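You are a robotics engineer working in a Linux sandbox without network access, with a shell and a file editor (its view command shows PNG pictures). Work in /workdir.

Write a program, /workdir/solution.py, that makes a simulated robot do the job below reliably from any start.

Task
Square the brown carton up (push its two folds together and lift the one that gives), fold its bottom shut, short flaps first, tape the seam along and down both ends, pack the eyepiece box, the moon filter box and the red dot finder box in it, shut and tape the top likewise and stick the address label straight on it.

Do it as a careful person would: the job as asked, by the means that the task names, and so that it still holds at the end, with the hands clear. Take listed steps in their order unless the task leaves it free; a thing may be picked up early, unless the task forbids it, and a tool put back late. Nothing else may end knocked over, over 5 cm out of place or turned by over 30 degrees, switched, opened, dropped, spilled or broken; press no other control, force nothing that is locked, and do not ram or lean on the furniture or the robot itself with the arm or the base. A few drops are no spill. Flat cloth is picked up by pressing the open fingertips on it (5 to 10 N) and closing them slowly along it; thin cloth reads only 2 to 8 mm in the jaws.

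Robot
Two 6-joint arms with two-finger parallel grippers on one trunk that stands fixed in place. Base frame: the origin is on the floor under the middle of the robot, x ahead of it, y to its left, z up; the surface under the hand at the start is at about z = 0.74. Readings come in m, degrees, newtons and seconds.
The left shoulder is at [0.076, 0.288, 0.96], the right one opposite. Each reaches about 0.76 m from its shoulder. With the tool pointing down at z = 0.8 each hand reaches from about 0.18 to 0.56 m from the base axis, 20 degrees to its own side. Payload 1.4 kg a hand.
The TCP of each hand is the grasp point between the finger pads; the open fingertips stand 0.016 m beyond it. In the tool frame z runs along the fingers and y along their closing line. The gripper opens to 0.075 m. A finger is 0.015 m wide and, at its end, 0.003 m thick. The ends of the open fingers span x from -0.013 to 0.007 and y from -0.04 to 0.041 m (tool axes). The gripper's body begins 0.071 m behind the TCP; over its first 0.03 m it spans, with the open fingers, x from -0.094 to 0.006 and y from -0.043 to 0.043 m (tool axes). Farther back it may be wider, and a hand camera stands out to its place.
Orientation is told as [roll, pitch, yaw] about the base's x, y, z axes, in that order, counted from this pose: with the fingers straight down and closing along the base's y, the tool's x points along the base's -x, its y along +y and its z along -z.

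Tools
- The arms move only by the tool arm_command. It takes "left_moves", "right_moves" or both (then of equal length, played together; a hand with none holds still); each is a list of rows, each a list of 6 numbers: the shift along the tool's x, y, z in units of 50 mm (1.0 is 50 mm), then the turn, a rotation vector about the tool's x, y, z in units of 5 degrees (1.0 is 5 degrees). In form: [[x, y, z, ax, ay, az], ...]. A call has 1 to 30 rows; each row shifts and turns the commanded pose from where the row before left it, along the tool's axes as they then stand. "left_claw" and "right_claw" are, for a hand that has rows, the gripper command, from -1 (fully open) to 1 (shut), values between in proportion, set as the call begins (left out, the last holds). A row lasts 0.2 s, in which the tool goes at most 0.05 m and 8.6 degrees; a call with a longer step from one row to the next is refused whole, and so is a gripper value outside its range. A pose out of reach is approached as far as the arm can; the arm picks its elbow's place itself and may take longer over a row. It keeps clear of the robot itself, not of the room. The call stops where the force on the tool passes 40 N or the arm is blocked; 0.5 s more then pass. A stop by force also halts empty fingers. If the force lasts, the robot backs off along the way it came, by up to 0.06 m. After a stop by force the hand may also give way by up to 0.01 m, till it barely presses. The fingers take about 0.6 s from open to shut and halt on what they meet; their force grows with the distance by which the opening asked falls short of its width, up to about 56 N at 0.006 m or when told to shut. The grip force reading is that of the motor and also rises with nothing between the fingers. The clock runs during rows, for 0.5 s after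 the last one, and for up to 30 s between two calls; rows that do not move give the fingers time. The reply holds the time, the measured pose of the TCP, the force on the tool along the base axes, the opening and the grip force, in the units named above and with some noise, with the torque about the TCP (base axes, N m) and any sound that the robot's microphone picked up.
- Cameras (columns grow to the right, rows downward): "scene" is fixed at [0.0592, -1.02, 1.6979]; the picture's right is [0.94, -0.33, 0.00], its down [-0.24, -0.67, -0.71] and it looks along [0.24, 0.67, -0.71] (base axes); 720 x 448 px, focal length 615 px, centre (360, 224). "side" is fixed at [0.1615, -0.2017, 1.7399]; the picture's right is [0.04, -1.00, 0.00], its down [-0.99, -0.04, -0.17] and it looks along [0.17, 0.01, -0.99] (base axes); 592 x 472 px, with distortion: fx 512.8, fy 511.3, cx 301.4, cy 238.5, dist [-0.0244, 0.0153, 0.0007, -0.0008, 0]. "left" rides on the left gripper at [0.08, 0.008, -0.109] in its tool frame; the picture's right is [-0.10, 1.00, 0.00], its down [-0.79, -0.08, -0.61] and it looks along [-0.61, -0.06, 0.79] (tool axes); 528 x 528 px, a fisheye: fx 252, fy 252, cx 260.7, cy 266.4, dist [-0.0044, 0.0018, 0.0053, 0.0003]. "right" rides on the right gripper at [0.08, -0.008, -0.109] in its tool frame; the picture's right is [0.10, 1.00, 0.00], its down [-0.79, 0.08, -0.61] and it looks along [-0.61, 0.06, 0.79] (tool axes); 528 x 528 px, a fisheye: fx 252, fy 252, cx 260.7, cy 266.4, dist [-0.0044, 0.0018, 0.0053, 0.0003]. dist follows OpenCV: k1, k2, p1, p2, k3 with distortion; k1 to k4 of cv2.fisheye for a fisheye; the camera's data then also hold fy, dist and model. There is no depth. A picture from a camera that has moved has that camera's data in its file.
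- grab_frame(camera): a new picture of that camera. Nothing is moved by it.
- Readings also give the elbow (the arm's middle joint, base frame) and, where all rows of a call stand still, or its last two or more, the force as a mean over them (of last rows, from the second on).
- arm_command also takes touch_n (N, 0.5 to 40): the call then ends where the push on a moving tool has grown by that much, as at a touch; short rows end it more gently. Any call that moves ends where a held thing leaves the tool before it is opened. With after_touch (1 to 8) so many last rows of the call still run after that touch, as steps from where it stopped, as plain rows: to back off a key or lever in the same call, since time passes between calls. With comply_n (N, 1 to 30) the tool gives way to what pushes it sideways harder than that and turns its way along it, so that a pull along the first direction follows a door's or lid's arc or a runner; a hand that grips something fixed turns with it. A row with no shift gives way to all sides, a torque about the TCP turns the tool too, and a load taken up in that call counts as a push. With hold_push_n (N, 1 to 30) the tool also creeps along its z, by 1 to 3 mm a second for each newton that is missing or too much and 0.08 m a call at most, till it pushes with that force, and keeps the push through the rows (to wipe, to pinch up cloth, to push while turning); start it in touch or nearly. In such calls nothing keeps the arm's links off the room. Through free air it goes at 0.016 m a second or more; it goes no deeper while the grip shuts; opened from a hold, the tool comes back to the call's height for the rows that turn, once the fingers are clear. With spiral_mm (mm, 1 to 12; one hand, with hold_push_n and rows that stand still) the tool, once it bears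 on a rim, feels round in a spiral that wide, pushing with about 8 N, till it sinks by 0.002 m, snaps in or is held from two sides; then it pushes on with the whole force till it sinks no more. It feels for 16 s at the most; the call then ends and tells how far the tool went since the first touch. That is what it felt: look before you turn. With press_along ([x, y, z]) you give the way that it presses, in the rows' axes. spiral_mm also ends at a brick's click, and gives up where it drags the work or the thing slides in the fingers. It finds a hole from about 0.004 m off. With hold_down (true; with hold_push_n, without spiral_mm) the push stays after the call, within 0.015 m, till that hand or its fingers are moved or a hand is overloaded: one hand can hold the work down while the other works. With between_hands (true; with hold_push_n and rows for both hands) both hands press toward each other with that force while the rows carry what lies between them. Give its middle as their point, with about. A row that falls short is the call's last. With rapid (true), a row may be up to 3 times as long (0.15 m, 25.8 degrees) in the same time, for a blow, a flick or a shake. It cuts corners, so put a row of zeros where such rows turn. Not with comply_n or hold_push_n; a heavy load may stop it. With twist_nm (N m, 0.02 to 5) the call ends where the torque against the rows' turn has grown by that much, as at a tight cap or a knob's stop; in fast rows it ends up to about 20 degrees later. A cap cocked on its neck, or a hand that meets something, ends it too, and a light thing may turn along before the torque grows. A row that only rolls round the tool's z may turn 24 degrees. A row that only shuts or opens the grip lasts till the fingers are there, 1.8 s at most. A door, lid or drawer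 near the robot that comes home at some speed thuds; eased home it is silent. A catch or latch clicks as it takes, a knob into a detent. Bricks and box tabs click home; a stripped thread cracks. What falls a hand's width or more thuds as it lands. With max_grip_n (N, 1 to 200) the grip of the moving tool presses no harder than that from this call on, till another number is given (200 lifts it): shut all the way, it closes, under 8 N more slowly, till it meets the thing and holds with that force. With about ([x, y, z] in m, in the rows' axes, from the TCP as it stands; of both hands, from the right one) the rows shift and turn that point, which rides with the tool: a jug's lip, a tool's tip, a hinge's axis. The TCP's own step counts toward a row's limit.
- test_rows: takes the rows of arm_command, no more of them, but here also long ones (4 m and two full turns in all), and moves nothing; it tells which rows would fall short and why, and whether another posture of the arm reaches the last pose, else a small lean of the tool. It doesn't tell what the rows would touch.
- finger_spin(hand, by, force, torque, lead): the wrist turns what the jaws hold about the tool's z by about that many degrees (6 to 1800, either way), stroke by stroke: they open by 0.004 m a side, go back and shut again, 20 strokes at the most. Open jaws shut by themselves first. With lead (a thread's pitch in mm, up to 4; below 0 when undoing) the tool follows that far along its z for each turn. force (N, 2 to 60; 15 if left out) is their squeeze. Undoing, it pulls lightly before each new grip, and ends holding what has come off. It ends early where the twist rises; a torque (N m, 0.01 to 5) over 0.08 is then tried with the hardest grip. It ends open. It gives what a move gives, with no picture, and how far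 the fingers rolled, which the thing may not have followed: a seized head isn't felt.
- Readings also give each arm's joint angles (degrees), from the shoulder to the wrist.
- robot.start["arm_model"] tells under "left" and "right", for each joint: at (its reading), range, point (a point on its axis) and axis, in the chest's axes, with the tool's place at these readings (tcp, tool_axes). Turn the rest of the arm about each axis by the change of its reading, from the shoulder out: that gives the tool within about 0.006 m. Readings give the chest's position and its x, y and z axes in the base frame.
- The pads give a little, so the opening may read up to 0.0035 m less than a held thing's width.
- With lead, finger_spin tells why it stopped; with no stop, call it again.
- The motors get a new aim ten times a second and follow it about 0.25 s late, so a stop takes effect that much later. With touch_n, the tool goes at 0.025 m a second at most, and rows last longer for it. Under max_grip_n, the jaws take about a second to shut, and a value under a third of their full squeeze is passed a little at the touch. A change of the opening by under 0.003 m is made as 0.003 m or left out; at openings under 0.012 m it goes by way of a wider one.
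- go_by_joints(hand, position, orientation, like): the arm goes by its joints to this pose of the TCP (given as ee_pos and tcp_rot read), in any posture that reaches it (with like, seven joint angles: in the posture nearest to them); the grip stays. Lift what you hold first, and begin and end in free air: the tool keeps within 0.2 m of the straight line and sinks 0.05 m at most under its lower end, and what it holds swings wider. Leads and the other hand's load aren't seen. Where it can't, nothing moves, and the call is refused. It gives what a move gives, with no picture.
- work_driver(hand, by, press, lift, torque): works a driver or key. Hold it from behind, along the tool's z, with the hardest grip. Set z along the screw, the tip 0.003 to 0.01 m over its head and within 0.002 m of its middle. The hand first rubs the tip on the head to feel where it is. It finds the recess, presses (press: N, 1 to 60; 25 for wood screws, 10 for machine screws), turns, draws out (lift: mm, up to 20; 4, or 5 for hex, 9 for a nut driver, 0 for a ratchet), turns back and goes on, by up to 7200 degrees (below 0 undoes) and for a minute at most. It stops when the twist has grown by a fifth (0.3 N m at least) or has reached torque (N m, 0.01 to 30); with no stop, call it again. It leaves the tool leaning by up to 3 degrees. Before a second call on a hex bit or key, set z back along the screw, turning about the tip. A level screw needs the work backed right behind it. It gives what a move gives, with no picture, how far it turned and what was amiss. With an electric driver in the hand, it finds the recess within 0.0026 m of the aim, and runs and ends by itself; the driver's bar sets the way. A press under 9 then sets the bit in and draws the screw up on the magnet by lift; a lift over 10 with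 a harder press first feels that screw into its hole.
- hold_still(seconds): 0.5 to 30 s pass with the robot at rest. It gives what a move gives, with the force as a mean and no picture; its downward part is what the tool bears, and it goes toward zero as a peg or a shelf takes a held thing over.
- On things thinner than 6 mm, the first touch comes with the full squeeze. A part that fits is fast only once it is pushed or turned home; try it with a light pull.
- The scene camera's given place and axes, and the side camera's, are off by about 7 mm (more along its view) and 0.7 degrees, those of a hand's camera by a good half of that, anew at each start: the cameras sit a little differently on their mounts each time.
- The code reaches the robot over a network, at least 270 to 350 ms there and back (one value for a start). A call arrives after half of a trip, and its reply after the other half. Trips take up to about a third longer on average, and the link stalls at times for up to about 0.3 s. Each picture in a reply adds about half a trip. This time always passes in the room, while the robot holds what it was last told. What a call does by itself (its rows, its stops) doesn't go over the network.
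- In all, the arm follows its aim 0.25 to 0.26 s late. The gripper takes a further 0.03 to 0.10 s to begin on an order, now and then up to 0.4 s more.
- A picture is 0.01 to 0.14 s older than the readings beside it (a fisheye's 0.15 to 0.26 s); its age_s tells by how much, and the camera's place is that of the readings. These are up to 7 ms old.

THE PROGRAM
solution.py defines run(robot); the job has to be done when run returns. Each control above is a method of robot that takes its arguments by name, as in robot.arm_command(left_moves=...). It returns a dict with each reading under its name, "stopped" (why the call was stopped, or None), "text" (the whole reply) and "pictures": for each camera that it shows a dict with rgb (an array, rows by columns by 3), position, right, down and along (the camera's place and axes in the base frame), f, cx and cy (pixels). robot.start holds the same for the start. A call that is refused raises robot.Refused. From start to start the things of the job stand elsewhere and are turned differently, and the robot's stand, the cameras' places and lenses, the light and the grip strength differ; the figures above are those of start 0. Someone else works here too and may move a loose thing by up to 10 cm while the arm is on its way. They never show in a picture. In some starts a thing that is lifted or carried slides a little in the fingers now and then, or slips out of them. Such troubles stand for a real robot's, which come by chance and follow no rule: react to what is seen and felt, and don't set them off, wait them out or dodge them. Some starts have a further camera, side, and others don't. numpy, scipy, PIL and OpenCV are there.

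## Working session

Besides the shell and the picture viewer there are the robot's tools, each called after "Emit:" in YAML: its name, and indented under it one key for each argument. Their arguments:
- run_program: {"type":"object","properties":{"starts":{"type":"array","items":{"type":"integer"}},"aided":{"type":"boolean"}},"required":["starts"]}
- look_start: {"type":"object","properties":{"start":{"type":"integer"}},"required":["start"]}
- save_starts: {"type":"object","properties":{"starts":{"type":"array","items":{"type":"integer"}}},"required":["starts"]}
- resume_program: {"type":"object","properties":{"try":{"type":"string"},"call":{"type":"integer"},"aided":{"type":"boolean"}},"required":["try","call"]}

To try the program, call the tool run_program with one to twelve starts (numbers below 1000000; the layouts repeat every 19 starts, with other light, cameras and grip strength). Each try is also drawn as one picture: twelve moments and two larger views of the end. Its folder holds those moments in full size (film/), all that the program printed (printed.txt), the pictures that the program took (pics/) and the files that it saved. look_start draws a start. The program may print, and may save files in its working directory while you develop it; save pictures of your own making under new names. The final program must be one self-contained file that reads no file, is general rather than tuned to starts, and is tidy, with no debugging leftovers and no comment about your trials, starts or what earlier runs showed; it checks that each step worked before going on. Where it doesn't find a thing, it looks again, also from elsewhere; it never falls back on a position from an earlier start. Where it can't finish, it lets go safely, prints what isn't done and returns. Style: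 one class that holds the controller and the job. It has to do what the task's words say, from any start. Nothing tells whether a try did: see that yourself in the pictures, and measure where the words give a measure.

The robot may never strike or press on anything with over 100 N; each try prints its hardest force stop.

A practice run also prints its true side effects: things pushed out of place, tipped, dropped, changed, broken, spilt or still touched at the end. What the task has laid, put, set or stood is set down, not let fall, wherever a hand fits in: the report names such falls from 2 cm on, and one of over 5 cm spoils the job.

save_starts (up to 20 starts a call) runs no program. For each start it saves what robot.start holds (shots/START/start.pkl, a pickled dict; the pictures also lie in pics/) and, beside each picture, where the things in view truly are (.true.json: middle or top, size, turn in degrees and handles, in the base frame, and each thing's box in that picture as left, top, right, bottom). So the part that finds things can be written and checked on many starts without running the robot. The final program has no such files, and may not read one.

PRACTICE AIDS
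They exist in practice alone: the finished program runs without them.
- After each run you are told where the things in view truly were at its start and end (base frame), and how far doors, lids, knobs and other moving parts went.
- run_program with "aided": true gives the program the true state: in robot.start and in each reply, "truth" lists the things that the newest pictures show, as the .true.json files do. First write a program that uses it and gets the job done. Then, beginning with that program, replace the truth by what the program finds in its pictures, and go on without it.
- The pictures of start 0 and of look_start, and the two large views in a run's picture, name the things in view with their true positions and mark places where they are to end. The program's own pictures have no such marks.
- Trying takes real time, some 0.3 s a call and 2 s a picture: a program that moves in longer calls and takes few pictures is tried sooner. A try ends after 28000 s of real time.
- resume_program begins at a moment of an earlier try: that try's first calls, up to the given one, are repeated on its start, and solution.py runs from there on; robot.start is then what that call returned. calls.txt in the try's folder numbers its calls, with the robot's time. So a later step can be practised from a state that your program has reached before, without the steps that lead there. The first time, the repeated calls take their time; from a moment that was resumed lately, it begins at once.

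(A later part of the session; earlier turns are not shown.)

```bash
cd /workdir && head -c 29000 src/g_job.py
```

```text
    # ------------------------------------------------------------ choosing places

    def room(self, thing, *but):
        """The gap between the thing and the nearest other one, the table apart."""
        return distance(Outline(thing, 0.02).of(thing)[:, 0], self.boxes("table", *but)).min()

    def inside_edge(self, thing, along, across):
        """How far the given extent of the thing, along and across its yaw, stays from the table's front edge."""
        return thing.centre[0] - abs(along * cos(thing.yaw)) - abs(across * sin(thing.yaw)) - self.things["table"].centre[0]

    @staticmethod
    def rated(options, rate, most):
        """Of (cost, option) pairs, the one that costs least once what rate gives for its option is added."""
        best = (np.inf, None)
        for count, (cost, option) in enumerate(sorted(options, key=lambda pair: pair[0])):
            if cost > best[0] - 0.5 or count >= most * (1 if best[1] else 4):
                break
            best = min(best, (cost + rate(option), option), key=lambda pair: pair[0])
        return best

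    def cheapest(self, options, rate, most=25):
        best = self.rated(options, rate, most)[1]
        if best is None:
            raise Unfinished("there is no place where the hands can get at the work")
        return best

    def best_way(self, ways, but=("carton",), beside=False):
        """The cheapest of several lists of reaches, planned."""
        return self.cheapest([(0, way) for way in ways], lambda way: self.plan(*way, but=but, beside=beside))

    def place_to_square(self):
        """Where the flat carton's folds are best to get at: where it lies, unless another place is much better."""
        carton, boxes, options = self.carton, self.boxes("carton"), [(-5, self.carton)]
        for x, y, yaw in itertools.product(np.arange(0.28, 0.53, 0.025), np.arange(-0.3, -0.08, 0.015), (-100, -90, -80)):
            there = carton.changed([0, 1, 3], (x, y, yaw))
            if self.inside_edge(there, 0.18, 0.05) > 0.02:
                options.append(((norm(there.centre - carton.centre) + abs(yaw - carton.yaw) * 0.002) / 0.05, there))

        def rate(there):
            lack = max(0.02 - self.room(there, "carton"), 0)
            return plan(squaring(self.hands, there, 26), boxes) + (lack / 0.008) ** 2 if lack < 0.018 else np.inf

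        return self.cheapest(options, rate, 150)

    def station(self, height):
        """A place for the upright carton amid those where its seam can be taped."""
        options = []
        for x, y, yaw in itertools.product(np.arange(0.32, 0.57, 0.02), np.arange(-0.2, -0.01, 0.01), range(120, 142, 3)):
            carton = Thing(carton_parts, (x, y, height), yaw, shape=[90] + [0] * 8)
            aside = y + 0.115 - 0.008 * (yaw - 130) + 0.25 * (x - 0.4) - 0.7 * (STANDING - height)
            if abs(aside) < 0.07 and self.inside_edge(carton, 0.11, 0.08) > 0.01:
                lack = max(0.07 - self.room(carton, "carton"), 0)
                options.append(((lack / 0.02) ** 2 + (aside / 0.028) ** 2 + ((x - 0.42) / 0.06) ** 2 + ((yaw - 129) / 10) ** 2, carton))
        return self.cheapest(options, self.taping_cost, 12)

    # ------------------------------------------------------------ squaring the carton and standing it up

    def drag(self, target):
        reaches = dragging(self.hands, self.carton, target)
        self.begin(*self.best_way([reaches]))
        self.carry_on(reaches, 1, 3)
        self.carry_on(reaches, 3, speed=STEADY)
        self.track(target)

    def push_folds(self, force):
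        """Pushes the carton's two folds together and lifts the one that gives."""
        def span():
            return norm(self.where(lifter, lifter.steps[4]) - self.where(stop, stop.steps[4]))

        stop, lifter = reaches = self.best_way([squaring(self.hands, self.carton, force)])
        carton, along = self.carton, heading(self.carton.yaw)
        self.begin(*reaches)
        self.feel({reach: reach.steps[1] for reach in reaches})
        opened = self.carry_on(reaches, 2, 4) and span() > norm(np.subtract(*folds(carton))) - 0.8 * OVERLAP
        if opened:
            for reach in reaches:
                reach.bias += along * dot(self.where(reach, reach.steps[4]) - reach.steps[4].point, along)
            self.carry_on(reaches, 4, 8, 0.06, rest=3)
            before = span()
            opened = self.carry_on(reaches, 8, 11, 0.07) and (0.012 if carton.state[CORNER] < 30 else -0.02) < before - span() < 0.05
        if opened:
            self.carry_on(reaches, 11, None, 0.08, rest=3)
            self.withdraw({LEFT: 0.005 * Z, RIGHT: 0.15 * along})
            carton = carton.changed(slice(2), (carton.centre + self.where(stop, stop.steps[4]) - folds(carton)[0])[:2])
        else:
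            self.follow({reach: [reach.steps[4]._replace(force=ZERO)] for reach in reaches}, 0.07)
        self.withdraw({LEFT: 0.02 * Z - 0.02 * along, RIGHT: 0.02 * Z + 0.02 * along})
        self.track(*(lying(carton, corner) for corner in np.arange(2, 68, 5)[::-1 if opened else 1]))

    def overbend(self):
        """Takes the walls so far past square that they spring back to about square."""
        reaches = self.best_way([overbending(self.hands, self.carton)])
        self.begin(*reaches)
        self.carry_on(reaches, 1, 3)
        self.carry_on(reaches, 3, 7, 0.06)
        self.carry_on(reaches, 7, 10, 0.12, rest=10)
        self.carry_on(reaches, 10, speed=STEADY)
        self.track(*(lying(self.carton, corner) for corner in range(88, 30, -5)))

    def square(self):
        for attempt in range(9):
            corner = self.carton.state[CORNER]
            if corner > 76:
                return
            if corner > 52:
                self.overbend()
                continue
            for _ in range(3 if corner < 15 else 0):
                target = self.place_to_square()
                if target is self.carton:
                    break
                self.drag(target)
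            self.push_folds(25)
        raise Unfinished("the carton could not be squared")

    def swing(self, cartons, pivot):
        """Carries the carton, between two fingertips, through these poses and lets go."""
        def span():
            return norm(np.subtract(*(self.where(reach, reach.steps[1]) for reach in reaches)))

        reaches = self.best_way([squeezing(self.hands, cartons, pivot, follow) for follow in (1, 0.7, 0.4)])
        self.begin(*reaches)
        self.settle({reach: reach.steps[0] for reach in reaches})
        self.carry_on(reaches, 1, 3)
        self.feel({reach: reach.steps[2] for reach in reaches})
        held = span()
        for index in range(3, len(cartons) + 2):
            if not self.carry_on(reaches, index, index + 1, 0.07) or span() < held - 0.025:
                break
        self.follow({reach: [reach.steps[index]._replace(force=ZERO)] for reach in reaches})
        self.withdraw({reach.hand.name: -0.03 * reach.steps[index].way for reach in reaches})

    def taping_cost(self, carton):
        return sum(plan(way, self.boxes("carton")) for way in taping(self.hands, carton))

    def bring_to_station(self):
        """Shifts the upright carton, in several goes if need be, till its seam can be taped."""
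        def poses(share):
            return [between(self.carton, station, part) for part in np.linspace(0, share, 4)]

        for _ in range(4):
            if (cost := self.taping_cost(self.carton)) < 7:
                return
            station = self.station(self.carton.centre[2])
            if cost < self.taping_cost(station) + 4:
                return
            share = self.cheapest([(12 * (1 - share), share) for share in (1, 0.7, 0.5, 0.3)], lambda share: min(
                plan(squeezing(self.hands, poses(share), ZERO, follow), self.boxes("carton")) for follow in (1, 0.4)))
            self.swing(poses(share), ZERO)
            self.track(poses(share)[-1])
        raise Unfinished("the carton could not be brought to where it can be taped")

    def raisings(self, start, end):
        """Ways to take the lying carton by its upper long flap and to stand it up, each after what it costs."""
        swept = [box for carton in raising(start, end, 0) for box in carton.boxes]
        return [((bend / 6) ** 2, [pinching(self.hands[name], raising(start, end, bend), NEAR, aside), waiting(self.hands[OTHER[name]], swept)])
                for bend, aside, name in itertools.product((0, 5, 9, 14), (0, -0.05, 0.05), HANDS)]

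    def stand_up(self, choose_place):
        """Stands the lying carton at a place with the end up that faces the robot."""
        if not self.lies():
            return
        start, station = self.carton, choose_place()
        end = start.changed(slice(6), station.state[:6]).changed(3, station.yaw - 180)
        holder, idle = self.cheapest(self.raisings(self.carton, end), lambda way: self.plan(*way, but=["carton"]))
        self.begin(holder, idle)
        self.settle({holder: holder.steps[0]})
        self.settle({holder: holder.steps[1]})
        self.grip(holder.hand.set(0), 35)
        self.carry_on([holder], 2, -2, STEADY)
        self.settle({holder: holder.steps[-2]})
        self.grip(holder.hand)
        self.carry_on([holder], -1, speed=STEADY)
        self.track(end.changed(3, station.yaw), scans=() if end.state[FLAPS + 4] else [(CORNER, range(70, 111, 3))], instead=start)
        if self.lies():
            raise Unfinished("the carton did not stand up")

    def lies(self):
        return self.carton.state[5] == 90

    def lay_down(self):
        """Lays the carton, which stands on its top flaps, on a long wall with those flaps towards the robot."""
        if self.lies():
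            return
        standing, station = self.carton, self.packing_place()
        start = Thing(carton_parts, self.carton.centre, self.carton.yaw - 180, 0, 180, [90] + [0] * 4 + [90] * 4)
        boxes, options = self.boxes("carton"), []
        pivot, upright = vec(0, 0.035, -0.02), start.changed(slice(6), station.state[:6] - 180 * np.eye(6)[3])
        for x, y, yaw in itertools.product(np.arange(0.46, 0.59, 0.015), np.arange(-0.24, -0.03, 0.02), (-90, -80, -70, -60)):
            end = start.changed(slice(6), (x, y, GROUND + WIDTH / 2, yaw, 0, 90))
            if self.inside_edge(end, 0.105, 0.126) > 0.01:
                options.append((((x - 0.48) / 0.03) ** 2 + ((y - start.centre[1]) / 0.07) ** 2 + ((yaw + 75) / 20) ** 2, end))

        def rate(end):
            poses = laying(start, end)
            lack = max(0.03 - min(self.room(pose, "carton") for pose in poses[1::2]), 0)
            cost = (lack / 0.008) ** 2 + (plan(squeezing(self.hands, poses, pivot, 0.7), boxes) if lack < 0.022 else np.inf)
            return cost + min(plan(way, boxes) + bend for bend, way in self.raisings(end, upright)[::6]) if cost < FEASIBLE else np.inf

        end = self.cheapest(options, rate, 30)
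        self.swing(laying(start, end), pivot)
        self.track(end, instead=standing)
        if not self.lies():
            raise Unfinished("the carton did not lie down")

    # ------------------------------------------------------------ flaps

    def bend(self, ways, seconds):
        """Takes the fingertips round with their flaps, never far ahead, and after some seconds back again."""
        reaches = self.best_way(ways)
        folds = [reach for reach in reaches if isinstance(reach, Fold)]
        self.begin(*reaches)
        self.settle({reach: reach.steps[1] for reach in reaches})
        angles, goal = [min(fold.start for fold in folds)], folds[0].goal
        lead = angles[0] - 8
        while angles[-1] < goal - 4 and (len(angles) < 6 or angles[-1] > angles[-5] + 5):
            lead = min(lead + 16, angles[-1] + 20, goal)
            if not self.follow({reach: [reach.step(lead)] for reach in reaches}, 0.06, gain=0.6):
                break
            angles.append(min(fold.angle(self.where(fold, fold.step(lead))) for fold in folds))
        self.call("hold_still", seconds=seconds)
        for reach in reaches:
            reach.bias = ZERO
        back = np.linspace(angles[-1], 0.45 * angles[-1], 5)
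        self.follow({reach: [*(reach.step(angle, 0.003) for angle in back), reach.step(back[-1], 0.02, 0.02)] for reach in reaches}, STEADY)
        rest, flaps = (0.52 + 0.025 * seconds) * angles[-1], [fold.flap for fold in folds]
        self.track(flaps_at(self.carton, flaps, rest),
                   scans=[(FLAPS + flap, np.arange(min(angles[0], rest - 20), rest + 21, 4)) for flap in flaps])

    def grip(self, hand, force=200):
        """Opens or shuts a hand where it stands and returns the opening that it reaches."""
        self.hands[hand.name] = hand
        claw = 1 if hand.held else 1 - 2 * hand.width / OPEN
        self.call("arm_command", **{f"{hand.name}_moves": [[0] * 6] * 4, f"{hand.name}_claw": claw}, max_grip_n=force)
        return self.reading[f"{hand.name}_grip_width"]

    def fold(self, flaps, least, seconds):
        """Folds each of the flaps that is not yet at the least angle."""
        for flap in flaps:
            if self.carton.state[FLAPS + flap] < least:
                self.bend([folding(self.hands, self.carton, name, flap) for name in HANDS], seconds)
                self.check_flaps([flap], least)

    def check_flaps(self, flaps, least):
        if min(self.carton.state[FLAPS + flap] for flap in flaps) < least:
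            raise Unfinished("a flap sprang back")

    def fold_short_flaps(self):
        self.fold(ENDS, 30, 0.5)
        self.bend([overfolding(self.hands, self.carton)], 4)
        self.check_flaps(ENDS, 72)

    def fold_long_flaps(self):
        self.fold((FAR, NEAR), 39, 2)

    # ------------------------------------------------------------ taking things and putting them down

    def take(self, name, hand, ways, width, weight=0.0, force=200):
        """Finds a thing, takes it in the best of the ways that there are for it, and lifts it."""
        self.find(name, hand)
        reach, = self.best_way([[way] for way in ways(self.things[name])], [name], beside=True)
        above, around = reach.steps[:2]
        self.begin(reach)
        self.settle({reach: above})
        if not self.stayed(name, hand):
            raise Unfinished(f"the {name} is no longer where it was")
        self.follow({reach: [around._replace(point=around.point + 0.012 * Z)]}, STEADY)
        self.settle({reach: around})
        arm = self.arm(hand)
        if abs(self.grip(reach.hand.set(width, in_tool(self.things[name], arm.tcp, arm.axes), weight), force) - width) > 0.007:
            self.grip(reach.hand)
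            self.follow({reach: [above]}, STEADY)
            raise Unfinished(f"the fingers missed the {name}")
        self.load = Load(name, hand, self.things.pop(name), reach.hand.width)
        self.follow({reach: [above]}, 0.06)

    def set_down(self, reach, opening):
        """Lowers the load from the last step of the reach, which is just above its place, and lets go."""
        holding, last = reach.hand, reach.steps[-1]
        self.hands[holding.name] = holding.set(holding.width, holding.held)
        self.follow({reach: [last._replace(point=last.point - HOVER * Z)]})
        self.grip(holding.set(opening))
        self.things[self.load.name], self.load = holding.held.posed(last.point - HOVER * Z, last.twist).changed([4, 5], 0), None
        self.follow({reach: reach.steps[::-1]}, 0.12)

    def put(self, target):
        reach = placing(self.hands[self.load.hand], [raised(target, 0.06), raised(target, HOVER)])
        self.begin(reach)
        self.settle({reach: reach.steps[0]})
        self.carry_on([reach], 1, speed=STEADY)
        self.set_down(reach, self.load.opening)

    def park(self, *names):
        self.begin(*self.best_way([[waiting(self.hands[name]) for name in names]], (), len(names) == 1))

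    # ------------------------------------------------------------ packing

    def stowing_cost(self, name, carton, side, grip):
        box, boxes = Thing(solid, ZERO, shape=GOODS[name][0]), self.boxes(name, "carton") + carton.boxes
        holding = self.hands[LEFT].set(box.state[6] + 0.006, in_tool(box, *box_grip(box, *grip)))
        return self.rated(stowing(holding, carton, side, *STOWAGE[name]), lambda reach: plan([reach], boxes), 8)[0]

    def box_ways(self, boxes, costs):
        """Ways to take a box, given in one or more poses, with each of the grips, whose further costs are given."""
        for (grip, cost), flip in itertools.product(costs.items(), (0, 180)):
            reach = taking(self.hands[LEFT].set(boxes[0].state[6] + 0.012), [box.changed(3, box.yaw + flip) for box in boxes],
                           box_grip(boxes[0], *grip))
            reach.dislike += cost
            yield reach

    def taking_cost(self, name, boxes, costs, carton):
        return min(plan([way], self.boxes(name, "carton") + carton.boxes) for way in self.box_ways(boxes, costs))

    def packing_place(self):
        """A place for the open carton where the left hand can reach its floor and, if possible, the goods beside it."""
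        station, options = flaps_at(self.station(RESTING), range(4, 8), 90), []
        for x, y, yaw in itertools.product(np.arange(0.3, 0.53, 0.02), np.arange(-0.21, 0.02, 0.02), range(105, 156, 10)):
            carton = station.changed([0, 1, 3], (x, y, yaw))
            beyond = max(np.hypot(x - 0.06, y - 0.3) - 0.49, 0)
            if beyond < 0.1 and self.inside_edge(carton, 0.11, 0.08) > -0.01 and (room := self.room(carton, "carton")) > 0.025:
                options.append(((beyond / 0.035) ** 2 + (max(0.08 - room, 0) / 0.02) ** 2 + (norm(carton.centre - station.centre) / 0.1) ** 2, carton))

        def rate(carton):
            costs = {grip: self.stowing_cost("red dot finder box", carton, far_side(carton), grip) for grip in STOWING_GRIPS}
            return 2 * min(costs.values()) + sum(min(self.taking_cost(name, [self.things[name]], dict.fromkeys(costs, 0), carton), 6)
                                                 for name in GOODS)

        return self.cheapest(options, rate)

    def restage(self, name, costs):
        """Moves a box to a free place on the table from which it can be taken for stowing."""
        box, options = self.things[name], []
        for x, y, yaw in itertools.product(np.arange(0.26, 0.5, 0.03), np.arange(0.1, 0.42, 0.03), range(-90, 91, 30)):
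            there = box.changed(slice(4), (x, y, TABLE + box.state[8] / 2, box.yaw + yaw))
            if self.inside_edge(there, 0.02, 0.05) > 0.02 and self.room(there, name) > 0.03:
                options.append(((norm(there.centre - box.centre) / 0.15) ** 2 + (yaw / 90) ** 2, there))
        leans = {(lean, box.state[7] / 2): (lean / 30) ** 2 for lean in range(-45, 31, 15)}
        there = self.cheapest(options, lambda there: self.taking_cost(name, [there], costs, self.carton)
                              + self.taking_cost(name, [box, there], leans, self.carton))
        self.take(name, LEFT, lambda box: self.box_ways([box, there], leans), box.state[6], force=35)
        self.put(there)

    def stow(self, name):
        width, side = GOODS[name][0][0], far_side(self.carton)
        self.park(RIGHT)
        costs = {grip: self.stowing_cost(name, self.carton, side, grip) for grip in STOWING_GRIPS}
        if self.taking_cost(name, [self.things[name]], costs, self.carton) > min(costs.values()) + 7:
            self.restage(name, costs)
        self.take(name, LEFT, lambda box: self.box_ways([box], costs), width, force=35)
        reach = self.cheapest(stowing(self.hands[LEFT], self.carton, side, *STOWAGE[name]), lambda reach: self.plan(reach, beside=True))
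        self.begin(reach)
        self.settle({reach: reach.steps[0]})
        if not self.stayed("carton", LEFT):
            raise Unfinished("the carton is no longer where it was")
        self.settle({reach: reach.steps[1]}, STEADY)
        self.carry_on([reach], 2, speed=0.06)
        if self.where(reach, reach.steps[2])[2] > reach.steps[2].point[2] + 0.025:
            self.follow({reach: reach.steps[1::-1]}, STEADY)
            raise Unfinished(f"the {name} caught on its way into the carton")
        self.set_down(reach, width + 0.006)
        self.things.pop(name)
        self.track(self.carton, sides={LEFT: SIDES[LEFT]})

    # ------------------------------------------------------------ taping

    def gun_rest(self):
        """A place near the gun's own where it lies turned so that it can be taken for taping."""
        home, options = self.gun_home or self.things["gun"], []
        for x, y, yaw in itertools.product(np.arange(-0.09, 0.03, 0.02), np.arange(-0.02, 0.09, 0.02), range(35, 76, 10)):
            gun = home.changed([0, 1, 3], (*(home.centre[:2] + (x, y)), yaw))
            if self.inside_edge(gun, 0, 0) > 0.06:
                options.append(((max(0.12 - self.room(gun, "gun"), 0) / 0.03) ** 2 + (np.hypot(x, y - 0.02) / 0.05) ** 2, gun))
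        boxes = self.boxes("gun")
        return self.cheapest(options, lambda gun: sum(plan(self.gun_ways([gun], grip), boxes) for grip in (TURNING_GRIP, TAPING_GRIP)), 60)

    def gun_ways(self, guns, grip):
        return [taking(self.hands[RIGHT].set(GUN_OPENING), guns, grip)]

    def take_gun(self, grip, *targets):
        self.take("gun", RIGHT, lambda gun: self.gun_ways([gun, *targets], grip), HANDLE, GUN_WEIGHT)
        self.gun_home = self.gun_home or self.load.origin

    def move_gun(self, target):
        self.take_gun(TURNING_GRIP, target)
        self.put(target)

    def return_gun(self):
        if self.gun_home:
            self.move_gun(self.gun_home)
            self.find("gun", RIGHT)
            gun = self.things["gun"]
            if norm(gun.centre - self.gun_home.centre) > 0.025 or abs(wrapped(gun.yaw - self.gun_home.yaw)) > 15:
                raise Unfinished("the gun is not back in its place")

    def lay_tape(self):
        (gun, astride), (onward, beside) = stages = taping(self.hands, self.carton)
        for reaches in stages:
            self.plan(*reaches, but=["carton"])
        self.begin(gun, astride)
        self.settle({reach: reach.steps[0] for reach in (gun, astride)})
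        self.carry_on([astride], 1, 2, 0.06)
        self.hands[LEFT] = astride.hand.set(0.054)
        self.carry_on([astride], 2)
        self.carton, self.sounds = flaps_at(self.carton, range(4), 90), ""
        self.carry_on([gun], 1, 2, rest=3)
        self.carry_on([gun], 2, speed=0.05)
        if "rip" not in self.sounds:
            raise Unfinished("the tape did not take")
        self.follow({astride: astride.steps[::-1]}, 0.12)
        self.begin(beside)
        onward.bias = gun.bias
        self.carry_on([onward], 1, 4, 0.07)
        self.settle({beside: beside.steps[3]}, STEADY, 0.005)
        self.carry_on([beside], 4, speed=STEADY)
        self.carry_on([onward], 4, 7, 0.035)
        for _ in range(3):
            if self.where(onward, onward.steps[6])[2] < onward.steps[6].point[2] + 0.009:
                break
            onward.bias = onward.bias + 0.007 * heading(self.carton.yaw)
            self.carry_on([onward], 5, 7, 0.035)
        self.carry_on([onward], 7, 9)
        self.carry_on([onward], 9, 11)
        self.carry_on([onward], 11, speed=STEADY)
        self.follow({beside: beside.steps[:1:-1]}, 0.12)

    def taped(self):
        """Whether the tape shows along the seam and down both ends."""
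        shut = flaps_at(self.carton, range(4), 90)
        sight = self.track(shut, scans=[(FLAPS + flap, range(90, 39, -10)) for flap in (FAR, NEAR)],
                           sides={**SIDES, LEFT: heading(shut.yaw) + 0.65 * Z}, away=0.27)
        spots = [(along, LID, Z) for along in np.linspace(-0.09, 0.09, 7)]
        spots += [(end * (LENGTH / 2 + PLY), LID - down, end * X) for end in (-1, 1) for down in (0.015, 0.025, 0.035)]
        for along, up, normal in spots:
            points = self.carton.centre + vec(*[(along, across, up) for across in (-0.011, 0.011, -0.046, 0.046)]) @ self.carton.axes.T
            if sight.redder(points[:2], points[2:], self.carton.axes @ normal) < 0.13:
                return False
        self.carton = flaps_at(self.carton, range(4), 90)
        return True

    def tape(self):
        self.fold_long_flaps()
        self.bring_to_station()
        if plan(self.gun_ways([self.things["gun"]], TAPING_GRIP), self.boxes("gun")) > 8:
            self.move_gun(self.gun_rest())
        self.take_gun(TAPING_GRIP)
        self.lay_tape()
        self.put(self.load.origin)
        if not self.taped():
            raise Unfinished("the tape does not run all the way")

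    # ------------------------------------------------------------ labelling

    def label_place(self, aside):
        """The label on the top, along the seam and mostly on one flap."""
        return Thing(solid, self.carton.centre + self.carton.axes @ vec(0, aside, LID + LABEL[2]), self.carton.yaw + 90, shape=LABEL, colour="white")

    def label_way(self):
        """The best grip on the label and the best side of the seam for it."""
        def rate(option):
            return (plan([peeling(self.hands[LEFT], self.things["feeder"], option[0])], self.boxes("feeder"))
                    + plan([labelling(self.hands[LEFT], self.label_place(option[1]), option[0])], self.boxes()))

        return self.cheapest([((azimuth / 25) ** 2, (label_grip(azimuth, flip), aside))
                              for azimuth in range(-60, 46, 15) for flip in (0, 180) for aside in (0.024, -0.024)], rate, 32)

    def shows_label(self, label, sight):
        spots = label.centre + vec(*itertools.product((-0.025, 0, 0.025), (-0.01, 0.015, 0.04), [0.001])) @ label.axes.T
        return sight.share(spots, "white", self.boxes("feeder", "carton")) > 0.3

    def peel_label(self, grip):
        feeder = self.things["feeder"]
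        peeler, = self.best_way([[peeling(self.hands[LEFT], feeder, grip)]], ["feeder"], beside=True)
        self.begin(peeler)
        self.settle({peeler: peeler.steps[0]})
        if not self.stayed("feeder", LEFT):
            raise Unfinished("the label feeder is no longer where it was")
        self.settle({peeler: peeler.steps[1]})
        label = Thing(solid, ZERO, shape=LABEL, colour="white")
        self.grip(peeler.hand.set(0, in_tool(label, PINCH - TIP * grip[:, 2], grip)))
        self.load = Load("label", LEFT, self.held(LEFT), 0.02)
        self.carry_on([peeler], 2)

    def held(self, hand):
        """The thing in the hand, where it is now."""
        arm, held = self.arm(hand), self.hands[hand].held
        return held.posed(arm.tcp + arm.axes @ held.centre, arm.axes @ held.axes)

    def press(self, label, places):
        """Presses on the label at these places along it, and stays on the last."""
        presser, = self.best_way([[pressing(self.hands[RIGHT], label, places, 8)]], beside=True)
        self.begin(presser)
        self.carry_on([presser], 1, -1)

    def hover_label(self, goal, grip):
        layer, = self.best_way([[labelling(self.hands[LEFT], goal, grip)]], ())
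        layer.hand = self.hands[LEFT]
        self.begin(layer)
        return layer

    def stick_label(self):
        self.park(RIGHT)
        self.find("feeder", LEFT)
        grip, aside = self.label_way()
        self.peel_label(grip)
        self.hover_label(self.label_place(aside), grip)
        if self.shows_label(self.things["feeder"], self.track(self.carton, sides={RIGHT: SIDES[RIGHT]})):
            self.grip(self.hands[LEFT].set(0.02))
            self.load = None
            raise Unfinished("the label stayed on its feeder")
        goal = self.label_place(aside)
        layer = self.hover_label(goal, grip)
        self.settle({layer: layer.steps[0]})
        layer.axes = turn(Z, wrapped(goal.yaw - self.held(LEFT).yaw, 180)) @ layer.axes
        self.carry_on([layer], 1, 4)
        self.press(goal, (0.045, 0.026, 0.007))
        self.grip(layer.hand.set(0.014))
        layer.hand, self.load = self.hands[LEFT], None
        self.carry_on([layer], 4, 5)
        self.carry_on([layer], 5, speed=STEADY)
        self.withdraw({RIGHT: 0.02 * Z})
        self.park(LEFT)
        self.press(goal, (-0.012, -0.03, -0.047))
        self.withdraw({RIGHT: 0.04 * Z})

    def check_label(self):
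        sight = self.track(self.carton)
        label, score = sight.locate([self.label_place(0)], (0.05, 0.05, 20))
        if score < 0.45 or abs(wrapped(label.yaw - self.carton.yaw - 90, 180)) > 5:
            raise Unfinished("the label is not straight on the carton")

    # ------------------------------------------------------------ the whole job

    def let_go(self):
        """Takes the hands off the work and puts a load back where it came from."""
        self.withdraw({name: 0.035 * Z - 0.02 * self.arm(name).axes[:, 2] for name in HANDS})
        if self.load:
            self.put(self.load.origin)

    def steps(self):
        def shutting(end):
       
```

```bash
cd /workdir && tail -c +28900 src/g_job.py; cat dev/devjob.py; cat solution.py; cat tools/s.sh tools/t.sh tools/ed.py
```

```text
load:
            self.put(self.load.origin)

    def steps(self):
        def shutting(end):
            return [(f"fold the short {end} flaps", self.fold_short_flaps), (f"fold the long {end} flaps", self.fold_long_flaps),
                    (f"tape the {end}", self.tape)]

        return [("find the things", self.survey), ("square the carton up", self.square),
                ("stand it bottom up", partial(self.stand_up, partial(self.station, STANDING))), *shutting("bottom"),
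                ("lay it down", self.lay_down), ("stand it on its bottom", partial(self.stand_up, self.packing_place)),
                *((f"pack the {name}", partial(self.stow, name)) for name in STOWAGE),
                ("bring it to where it can be taped", self.bring_to_station), *shutting("top"),
                ("put the tape gun back", self.return_gun), ("stick the label on", self.stick_label),
                ("check the label", self.check_label), ("take the hands away", partial(self.park, *HANDS))]

    def do(self, words, step):
        """Tries a step till it works, a few times at most, and says whether it did."""
        for attempt in range(5):
            try:
                if attempt and "carton" in self.things:
                    self.track(self.carton, scans=[(FLAPS + flap, self.carton.state[FLAPS + flap] + np.arange(-48, 1, 4))
                                                   for flap in range(4) if self.carton.state[FLAPS + flap] > 20])
                step()
                return True
            except Unfinished as trouble:
                print(f"Trying to {words}: {trouble}.")
            with contextlib.suppress(Unfinished):
                self.let_go()
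        return False

    def run(self):
        steps = self.steps()
        while steps and self.do(*steps[0]):
            del steps[0]
        if steps:
            with contextlib.suppress(Unfinished):
                self.park(*HANDS)
            print("Not done: " + "; ".join(words for words, _ in steps) + ".")


def run(robot):
    Job(robot).run()
"""Development wrapper: logging, saved views, checkpoints."""
import sys, os, pickle, time, json
sys.path.insert(0,'/workdir/dev')
from job import *
np.set_printoptions(precision=3,suppress=True,linewidth=200)
def mm(v,k=1000): return ','.join(f'{x*k:.0f}' for x in np.ravel(v))
class Dev(Job):
    def __init__(s,robot):
        s.fake=type(robot).__name__=='Fake'; s.n=0; s.T={}; s.last={}; s.t0=time.process_time(); s.w0=time.time(); s.stage=None; s.scores=[]
        s.resumed=robot.start.get('time',1)>0.01 and os.path.exists('/workdir/dev/resume.txt')
        if s.resumed:
            tr,n=open('/workdir/dev/resume.txt').read().split(); s.__dict__.update(pickle.load(open(f'/workdir/runs/{tr}/state{n}.pkl','rb'))); s.robot=robot; s.last={}
            s.fake=type(robot).__name__=='Fake'; s.t0=time.process_time(); s.w0=time.time()
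            if 'left_ee_pos' in robot.start: s.reading=robot.start
            s.__dict__.setdefault('load',None)
        else: super().__init__(robot)
        s.absorb(s.reading); s.changes()
    def absorb(s,r):
        s.seen=[]
        for t in r.get('truth') or []: k=t['name'].replace('brown carton ',''); s.T[k]=t; s.seen.append(k)
    def call(s,control,**k):
        r=super().call(control,**k); s.n+=1; s.absorb(r)
        if not s.fake:
            with open('log.pkl','ab') as f: pickle.dump((s.n,control,dict(s.aim),{k:v for k,v in r.items() if k!='pictures'}),f)
            if control=='arm_command':
                s.note(s.state(),False)
                for l in r['text'].split('\n'):
                    if not l.startswith(('time','left_','right_','chest','left joints allow','right joints allow','stops so far')): s.note('     > '+l[:200],'rip' not in l)
        return r
    def note(s,txt,show=True):
        if show and (s.fake or txt.startswith(('UNFIN','CRASH','  label'))): print(txt)
        if not s.fake:
            with open('trace.txt','a') as f: f.write(txt+'\n')
    def caller(s):
        f=sys._getframe(1); o=[]
        while f: o.append(f.f_code.co_name); f=f.f_back
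        return [n for n in o if n not in('caller','state','call','move','follow','carry_on','<genexpr>','withdraw','begin','<dictcomp>')][0][:6]
    def state(s):
        o=f'[{s.n}] {s.reading["time"]:.0f} {s.caller()}'
        for h in HANDS:
            a=s.arm(h); e=forward(h,s.read_joints(h)).tcp-forward(h,s.aim[h]).tcp
            o+=f' |{h[0]} {mm(a.tcp)} e{mm(e)} F{mm(s.reading[h+"_force"],1)} w{s.reading[h+"_grip_width"]*1000:.0f}'
        for h in HANDS:
            H=s.hands[h].held; nm=H and (H.parts is gun_parts and 'red tape gun' or H.colour is None and 'address label' or [k for k,v in GOODS.items() if v[1]==H.colour][:1] and [k for k,v in GOODS.items() if v[1]==H.colour][0])
            if nm and nm in s.seen:
                a=s.arm(h); t=s.T[nm]; o+=' held '+mm((vec(*t['centre'])-a.tcp)@a.axes-H.centre)
                if 'handles' in t: o+=' hd '+mm((vec(*t['handles'][0])-a.tcp)@a.axes-H.centre-H.axes@vec(-.093,-.018,0))
        return o+' '+s.changes()
    def changes(s):
        o=[]
        for k in s.seen:
            t=s.T[k]
            if k in('inside','back wall') or 'centre' not in t: continue
            v=(round(t['now']),) if 'now' in t else (*[round(x*1000) for x in t['centre']],round(t.get('yaw',0)),t.get('tilt',0))
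            n='W' if k.endswith('wall') else (k[0]+k.split()[1][0].upper() if 'now' in t else {'brown carton':'C','red tape gun':'G'}.get(k,k[:5]))
            key=n if n=='W' else k
            if key not in s.last: s.last[key]=v
            if max(abs(a-b) for a,b in zip(v,s.last[key]))>1: o.append(n+'='+','.join(map(str,v))); s.last[key]=v
        return ' '.join(o)
    def view(s,camera):
        v=super().view(camera)
        if not s.fake:
            os.makedirs('my',exist_ok=True); p=dict(s.reading['pictures'][camera]); cv2.imwrite(f'my/{s.n:03d}_{camera}.png',p.pop('rgb')[...,::-1])
            pickle.dump((p,v.joints,v.readings,{k:s.T[k] for k in s.seen},s.things),open(f'my/{s.n:03d}_{camera}.pkl','wb'))
        return v
    def mark(s,stage):
        s.stage=stage; s.note(f'== {s.n} {stage} t={s.reading["time"]:.0f} cpu={time.process_time()-s.t0:.0f} wall={time.time()-s.w0:.0f}')
        s.save()
    def save(s):
        if not s.fake: pickle.dump({k:({a:b for a,b in v.items() if a!='pictures'} if k=='reading' else v) for k,v in s.__dict__.items() if k not in('robot','located')},open(f'state{s.n}.pkl','wb'))
    def truth_carton(s):
        """centre, yaw and angles from the aided truth"""
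        T=s.T; g=lambda k:vec(*T[k]['centre']); c=(g('brown carton')+g('back wall'))/2
        return c,T['brown carton']['yaw'],T['left wall']['now']
    def track(s,*g,**k):
        if s.fake:
            s.carton=g[0]; s.look(g[0].centre+.03*Z,k.get('sides',SIDES),k.get('away',.21)); return
        s.scores=[]
        try: return super().track(*g,**k)
        finally:
            try:
                c,yaw,W=s.truth_carton(); t=s.carton; fl={k[0]+k.split()[1][0].upper():round(v['now']) for k,v in s.T.items() if 'flap' in k and abs(v['now'])>4}
                s.note(f'  track {s.n} sc{mm(s.scores,100)} at {mm(t.centre)} y{t.yaw:.0f} err {mm(t.centre-c)} y{wrapped(t.yaw-yaw,180):.1f} W{t.state[6]:.0f}/{W:.0f} fl {mm(t.state[7:11],1)} {fl} guess {mm(t.centre-g[0].centre)} y{t.yaw-g[0].yaw:.0f}')
            except Exception as e: s.note(f'  track ? {e!r}')
            s.save()
    def find(s,name,hand):
        if s.fake: s.look(s.things[name].centre,{hand:SIDES[hand]},.17); return
        try: super().find(name,hand)
        finally: s.cmp('find',name); s.save()
    def stayed(s,name,hand):
        if s.fake: return True
        r=super().stayed(name,hand); s.cmp(f'stayed {r}',name); return r
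    def cmp(s,what,name):
        t=s.things[name]; T=s.T.get({'gun':'red tape gun','feeder':'address label'}.get(name,name))
        s.note(f'  {what} {s.n} {name[:4]} sc{s.located[1]*100:.0f} at {mm(t.centre)} y{t.yaw:.0f}'+(f' err {mm(t.centre-T["centre"])} y{wrapped(t.yaw-T["yaw"],180):.1f}' if T else ''))
    def grip(s,hand,*a):
        r=super().grip(hand,*a)
        if s.fake and hand.held: s.reading[hand.name+'_grip_width']=r=hand.width
        return r
    def check_hold(s):
        if not s.fake: super().check_hold()
    def find_carton(s,*a):
        r=super().find_carton(*a); s.scores.append(r[1]); return r
    def sight(s,views):
        t=super().sight(views); loc=t.locate
        def locate(*a,**k): r=loc(*a,**k); s.located=r; return r
        t.locate=locate; return t
    def taped(s):
        if s.fake: s.track(s.carton); return True
        red=Sight.redder; L=[]
        def spy(*a): L.append(red(*a)); return 1
        Sight.redder=spy; c=s.carton
        try: super().taped()
        finally: Sight.redder=red
        s.note('  taped '+mm(L,100)); return min(L)>.13
    def shows_label(s,label,sight):
        if s.fake: return False
        r=super().shows_label(label,sight); s.note(f'  shows {r}'); return r
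    def check_label(s):
        if s.fake: return
        try: super().check_label()
        finally:
            t=s.T['address label'] if 'address label' in s.T else None; l,sc=s.located
            s.note(f'  label sc{sc:.2f} skew {wrapped(l.yaw-s.carton.yaw-90,180):.1f} at {mm((l.centre-s.carton.centre)@s.carton.axes)}'+(f' true skew {wrapped(t["yaw"]-s.T["brown carton"]["yaw"]-90,180):.1f} z{mm(t["foot_top_z"])}' if t else ''))
    def survey(s):
        if s.fake: s.things.update(pickle.load(open('/workdir/dev/layouts.pkl','rb'))[s.robot.n%19]); return
        try: super().survey()
        finally:
            o='  survey'
            for k,n in(('eyepiece box',)*2,('gun','red tape gun'),('feeder','address label')):
                if n in s.T and k in s.things: o+=f' {k[:3]} {mm(s.things[k].centre[:2]-s.T[n]["centre"][:2])} y{wrapped(s.things[k].yaw-s.T[n]["yaw"],180):.0f}'
            if 'carton' in s.things: o+=f' car {mm((s.carton.centre-s.truth_carton()[0])[:2])} sign {mm(s.things["sign"].centre[:2])}'
            s.note(o)
    def begin(s,*reaches,rest=0):
        if not rest:
            d=lambda r:'-' if r.axes is None else f'{r.hand.name[0]}{r.cost:.1f}/t{np.degrees(np.arccos(-r.axes[2,2])):.0f}a{np.degrees(np.arctan2(-r.axes[1,2],-r.axes[0,2])):.0f}c{np.degrees(np.arctan2(r.axes[1,0],r.axes[0,0])):.0f}'
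            s.note(f'  {s.n} {s.caller()} '+' '.join(map(d,reaches)),99>max(r.cost for r in reaches)>(4 if s.fake else 7))
        super().begin(*reaches,rest=rest)
    def follow(s,steps,*a,**k):
        if s.fake: steps={r:[x._replace(force=ZERO) for x in (p[:1] if s.caller()=='push_f' and len(p)==2 else p)] for r,p in steps.items()}
        return super().follow(steps,*a,**k)
    def go(s,first=None,last=99):
        """steps by index, from the one after the saved stage"""
        S=s.steps(); first=(s.stage+1 if isinstance(s.stage,int) else 0) if first is None else first
        for i in range(first,min(last+1,len(S))):
            try:
                if not s.do(*S[i]): s.note(f'UNFINISHED {i} {S[i][0]}'); return False
            except Exception as e:
                import traceback; s.note(traceback.format_exc(),False); s.note(f'CRASH {i}: {e!r} at '+' < '.join(f'{f.name}:{f.lineno}' for f in traceback.extract_tb(e.__traceback__)[::-1][:4])); return False
            s.mark(i)
        return True
    def let_go(s):
        e=sys.exc_info()[1]; s.note(f'  let go at {s.n}',False)
        if not s.fake: print('   at',s.n)
        if s.fake: raise KeyError('dry')
        super().let_go()
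    def swing(s,cartons,pivot):
        s.note(f'  swing to {mm(cartons[-1].centre)} y{cartons[-1].yaw:.0f}'); super().swing(cartons,pivot)
    def fix(s,i,v): s.carton=s.carton.changed(i,v)
import sys; sys.path.insert(0,'/workdir/dev')
from devjob import *
def run(robot):
    j=Dev(robot); j.go(); print('stage',j.stage,'calls',j.n,'cpu',round(time.process_time()-j.t0),'wall',round(time.time()-j.w0))
#!/bin/sh
# s.sh RUN_start [FROM TO] : only the summary lines of a trace
awk -v a=${2:-0} -v b=${3:-9999} '{ if (match($0,/^\[[0-9]+\]/)) n=substr($0,2,RLENGTH-2)+0; else if (n>=a && n<=b) print }' /workdir/runs/$1/trace.txt | grep -v "heard: rip" | sed -E "s/'//g; s/: /:/g; s/ guess.*//; s/\{.*(lB|fB|bB|rB|lT|fT|bT|rT).*\}/&/; s/cpu.*//; s/  +/ /g" | cut -c1-${4:-130}
#!/bin/sh
# t.sh RUN_start FROM TO : trace lines between two call numbers
awk -v a=$2 -v b=$3 '{ if (match($0,/^\[[0-9]+\]/)) n=substr($0,2,RLENGTH-2)+0; if (n>=a && n<=b) print }' /workdir/runs/$1/trace.txt | sed 's/ w0//g; s/-0\b/0/g' | cut -c1-${4:-190}
"""helpers for editing src: swap(file, 'def name', new_text) replaces one def/class block"""
import re
def swap(f,head,new):
    p=path(f); L=open(p).read().split('\n')
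    idx=[i for i,l in enumerate(L) if l.strip().startswith(head+'(') or l.strip().startswith(head+':')]; assert len(idx)==1,(head,idx)
    i=idx[0]; ind=len(L[i])-len(L[i].lstrip()); j=i+1
    while j<len(L) and (not L[j].strip() or len(L[j])-len(L[j].lstrip())>ind): j+=1
    while not L[j-1].strip(): j-=1
    while L[i-1].strip().startswith('@'): i-=1
    if not new.strip():
        while j<len(L) and not L[j].strip(): j+=1
    L[i:j]=new.strip('\n').split('\n') if new.strip() else []
    open(p,'w').write('\n'.join(L))
def sub(f,a,b,n=1):
    p=path(f); s=open(p).read(); assert s.count(a)>=1 and (n!=1 or s.count(a)==1),(a,s.count(a)); open(p,'w').write(s.replace(a,b))
def add(f,new): open(path(f),'a').write(new)
def path(f):
    import glob
    return '/workdir/'+f if '/' in f else glob.glob('/workdir/src/'+f+'*')[0]
```

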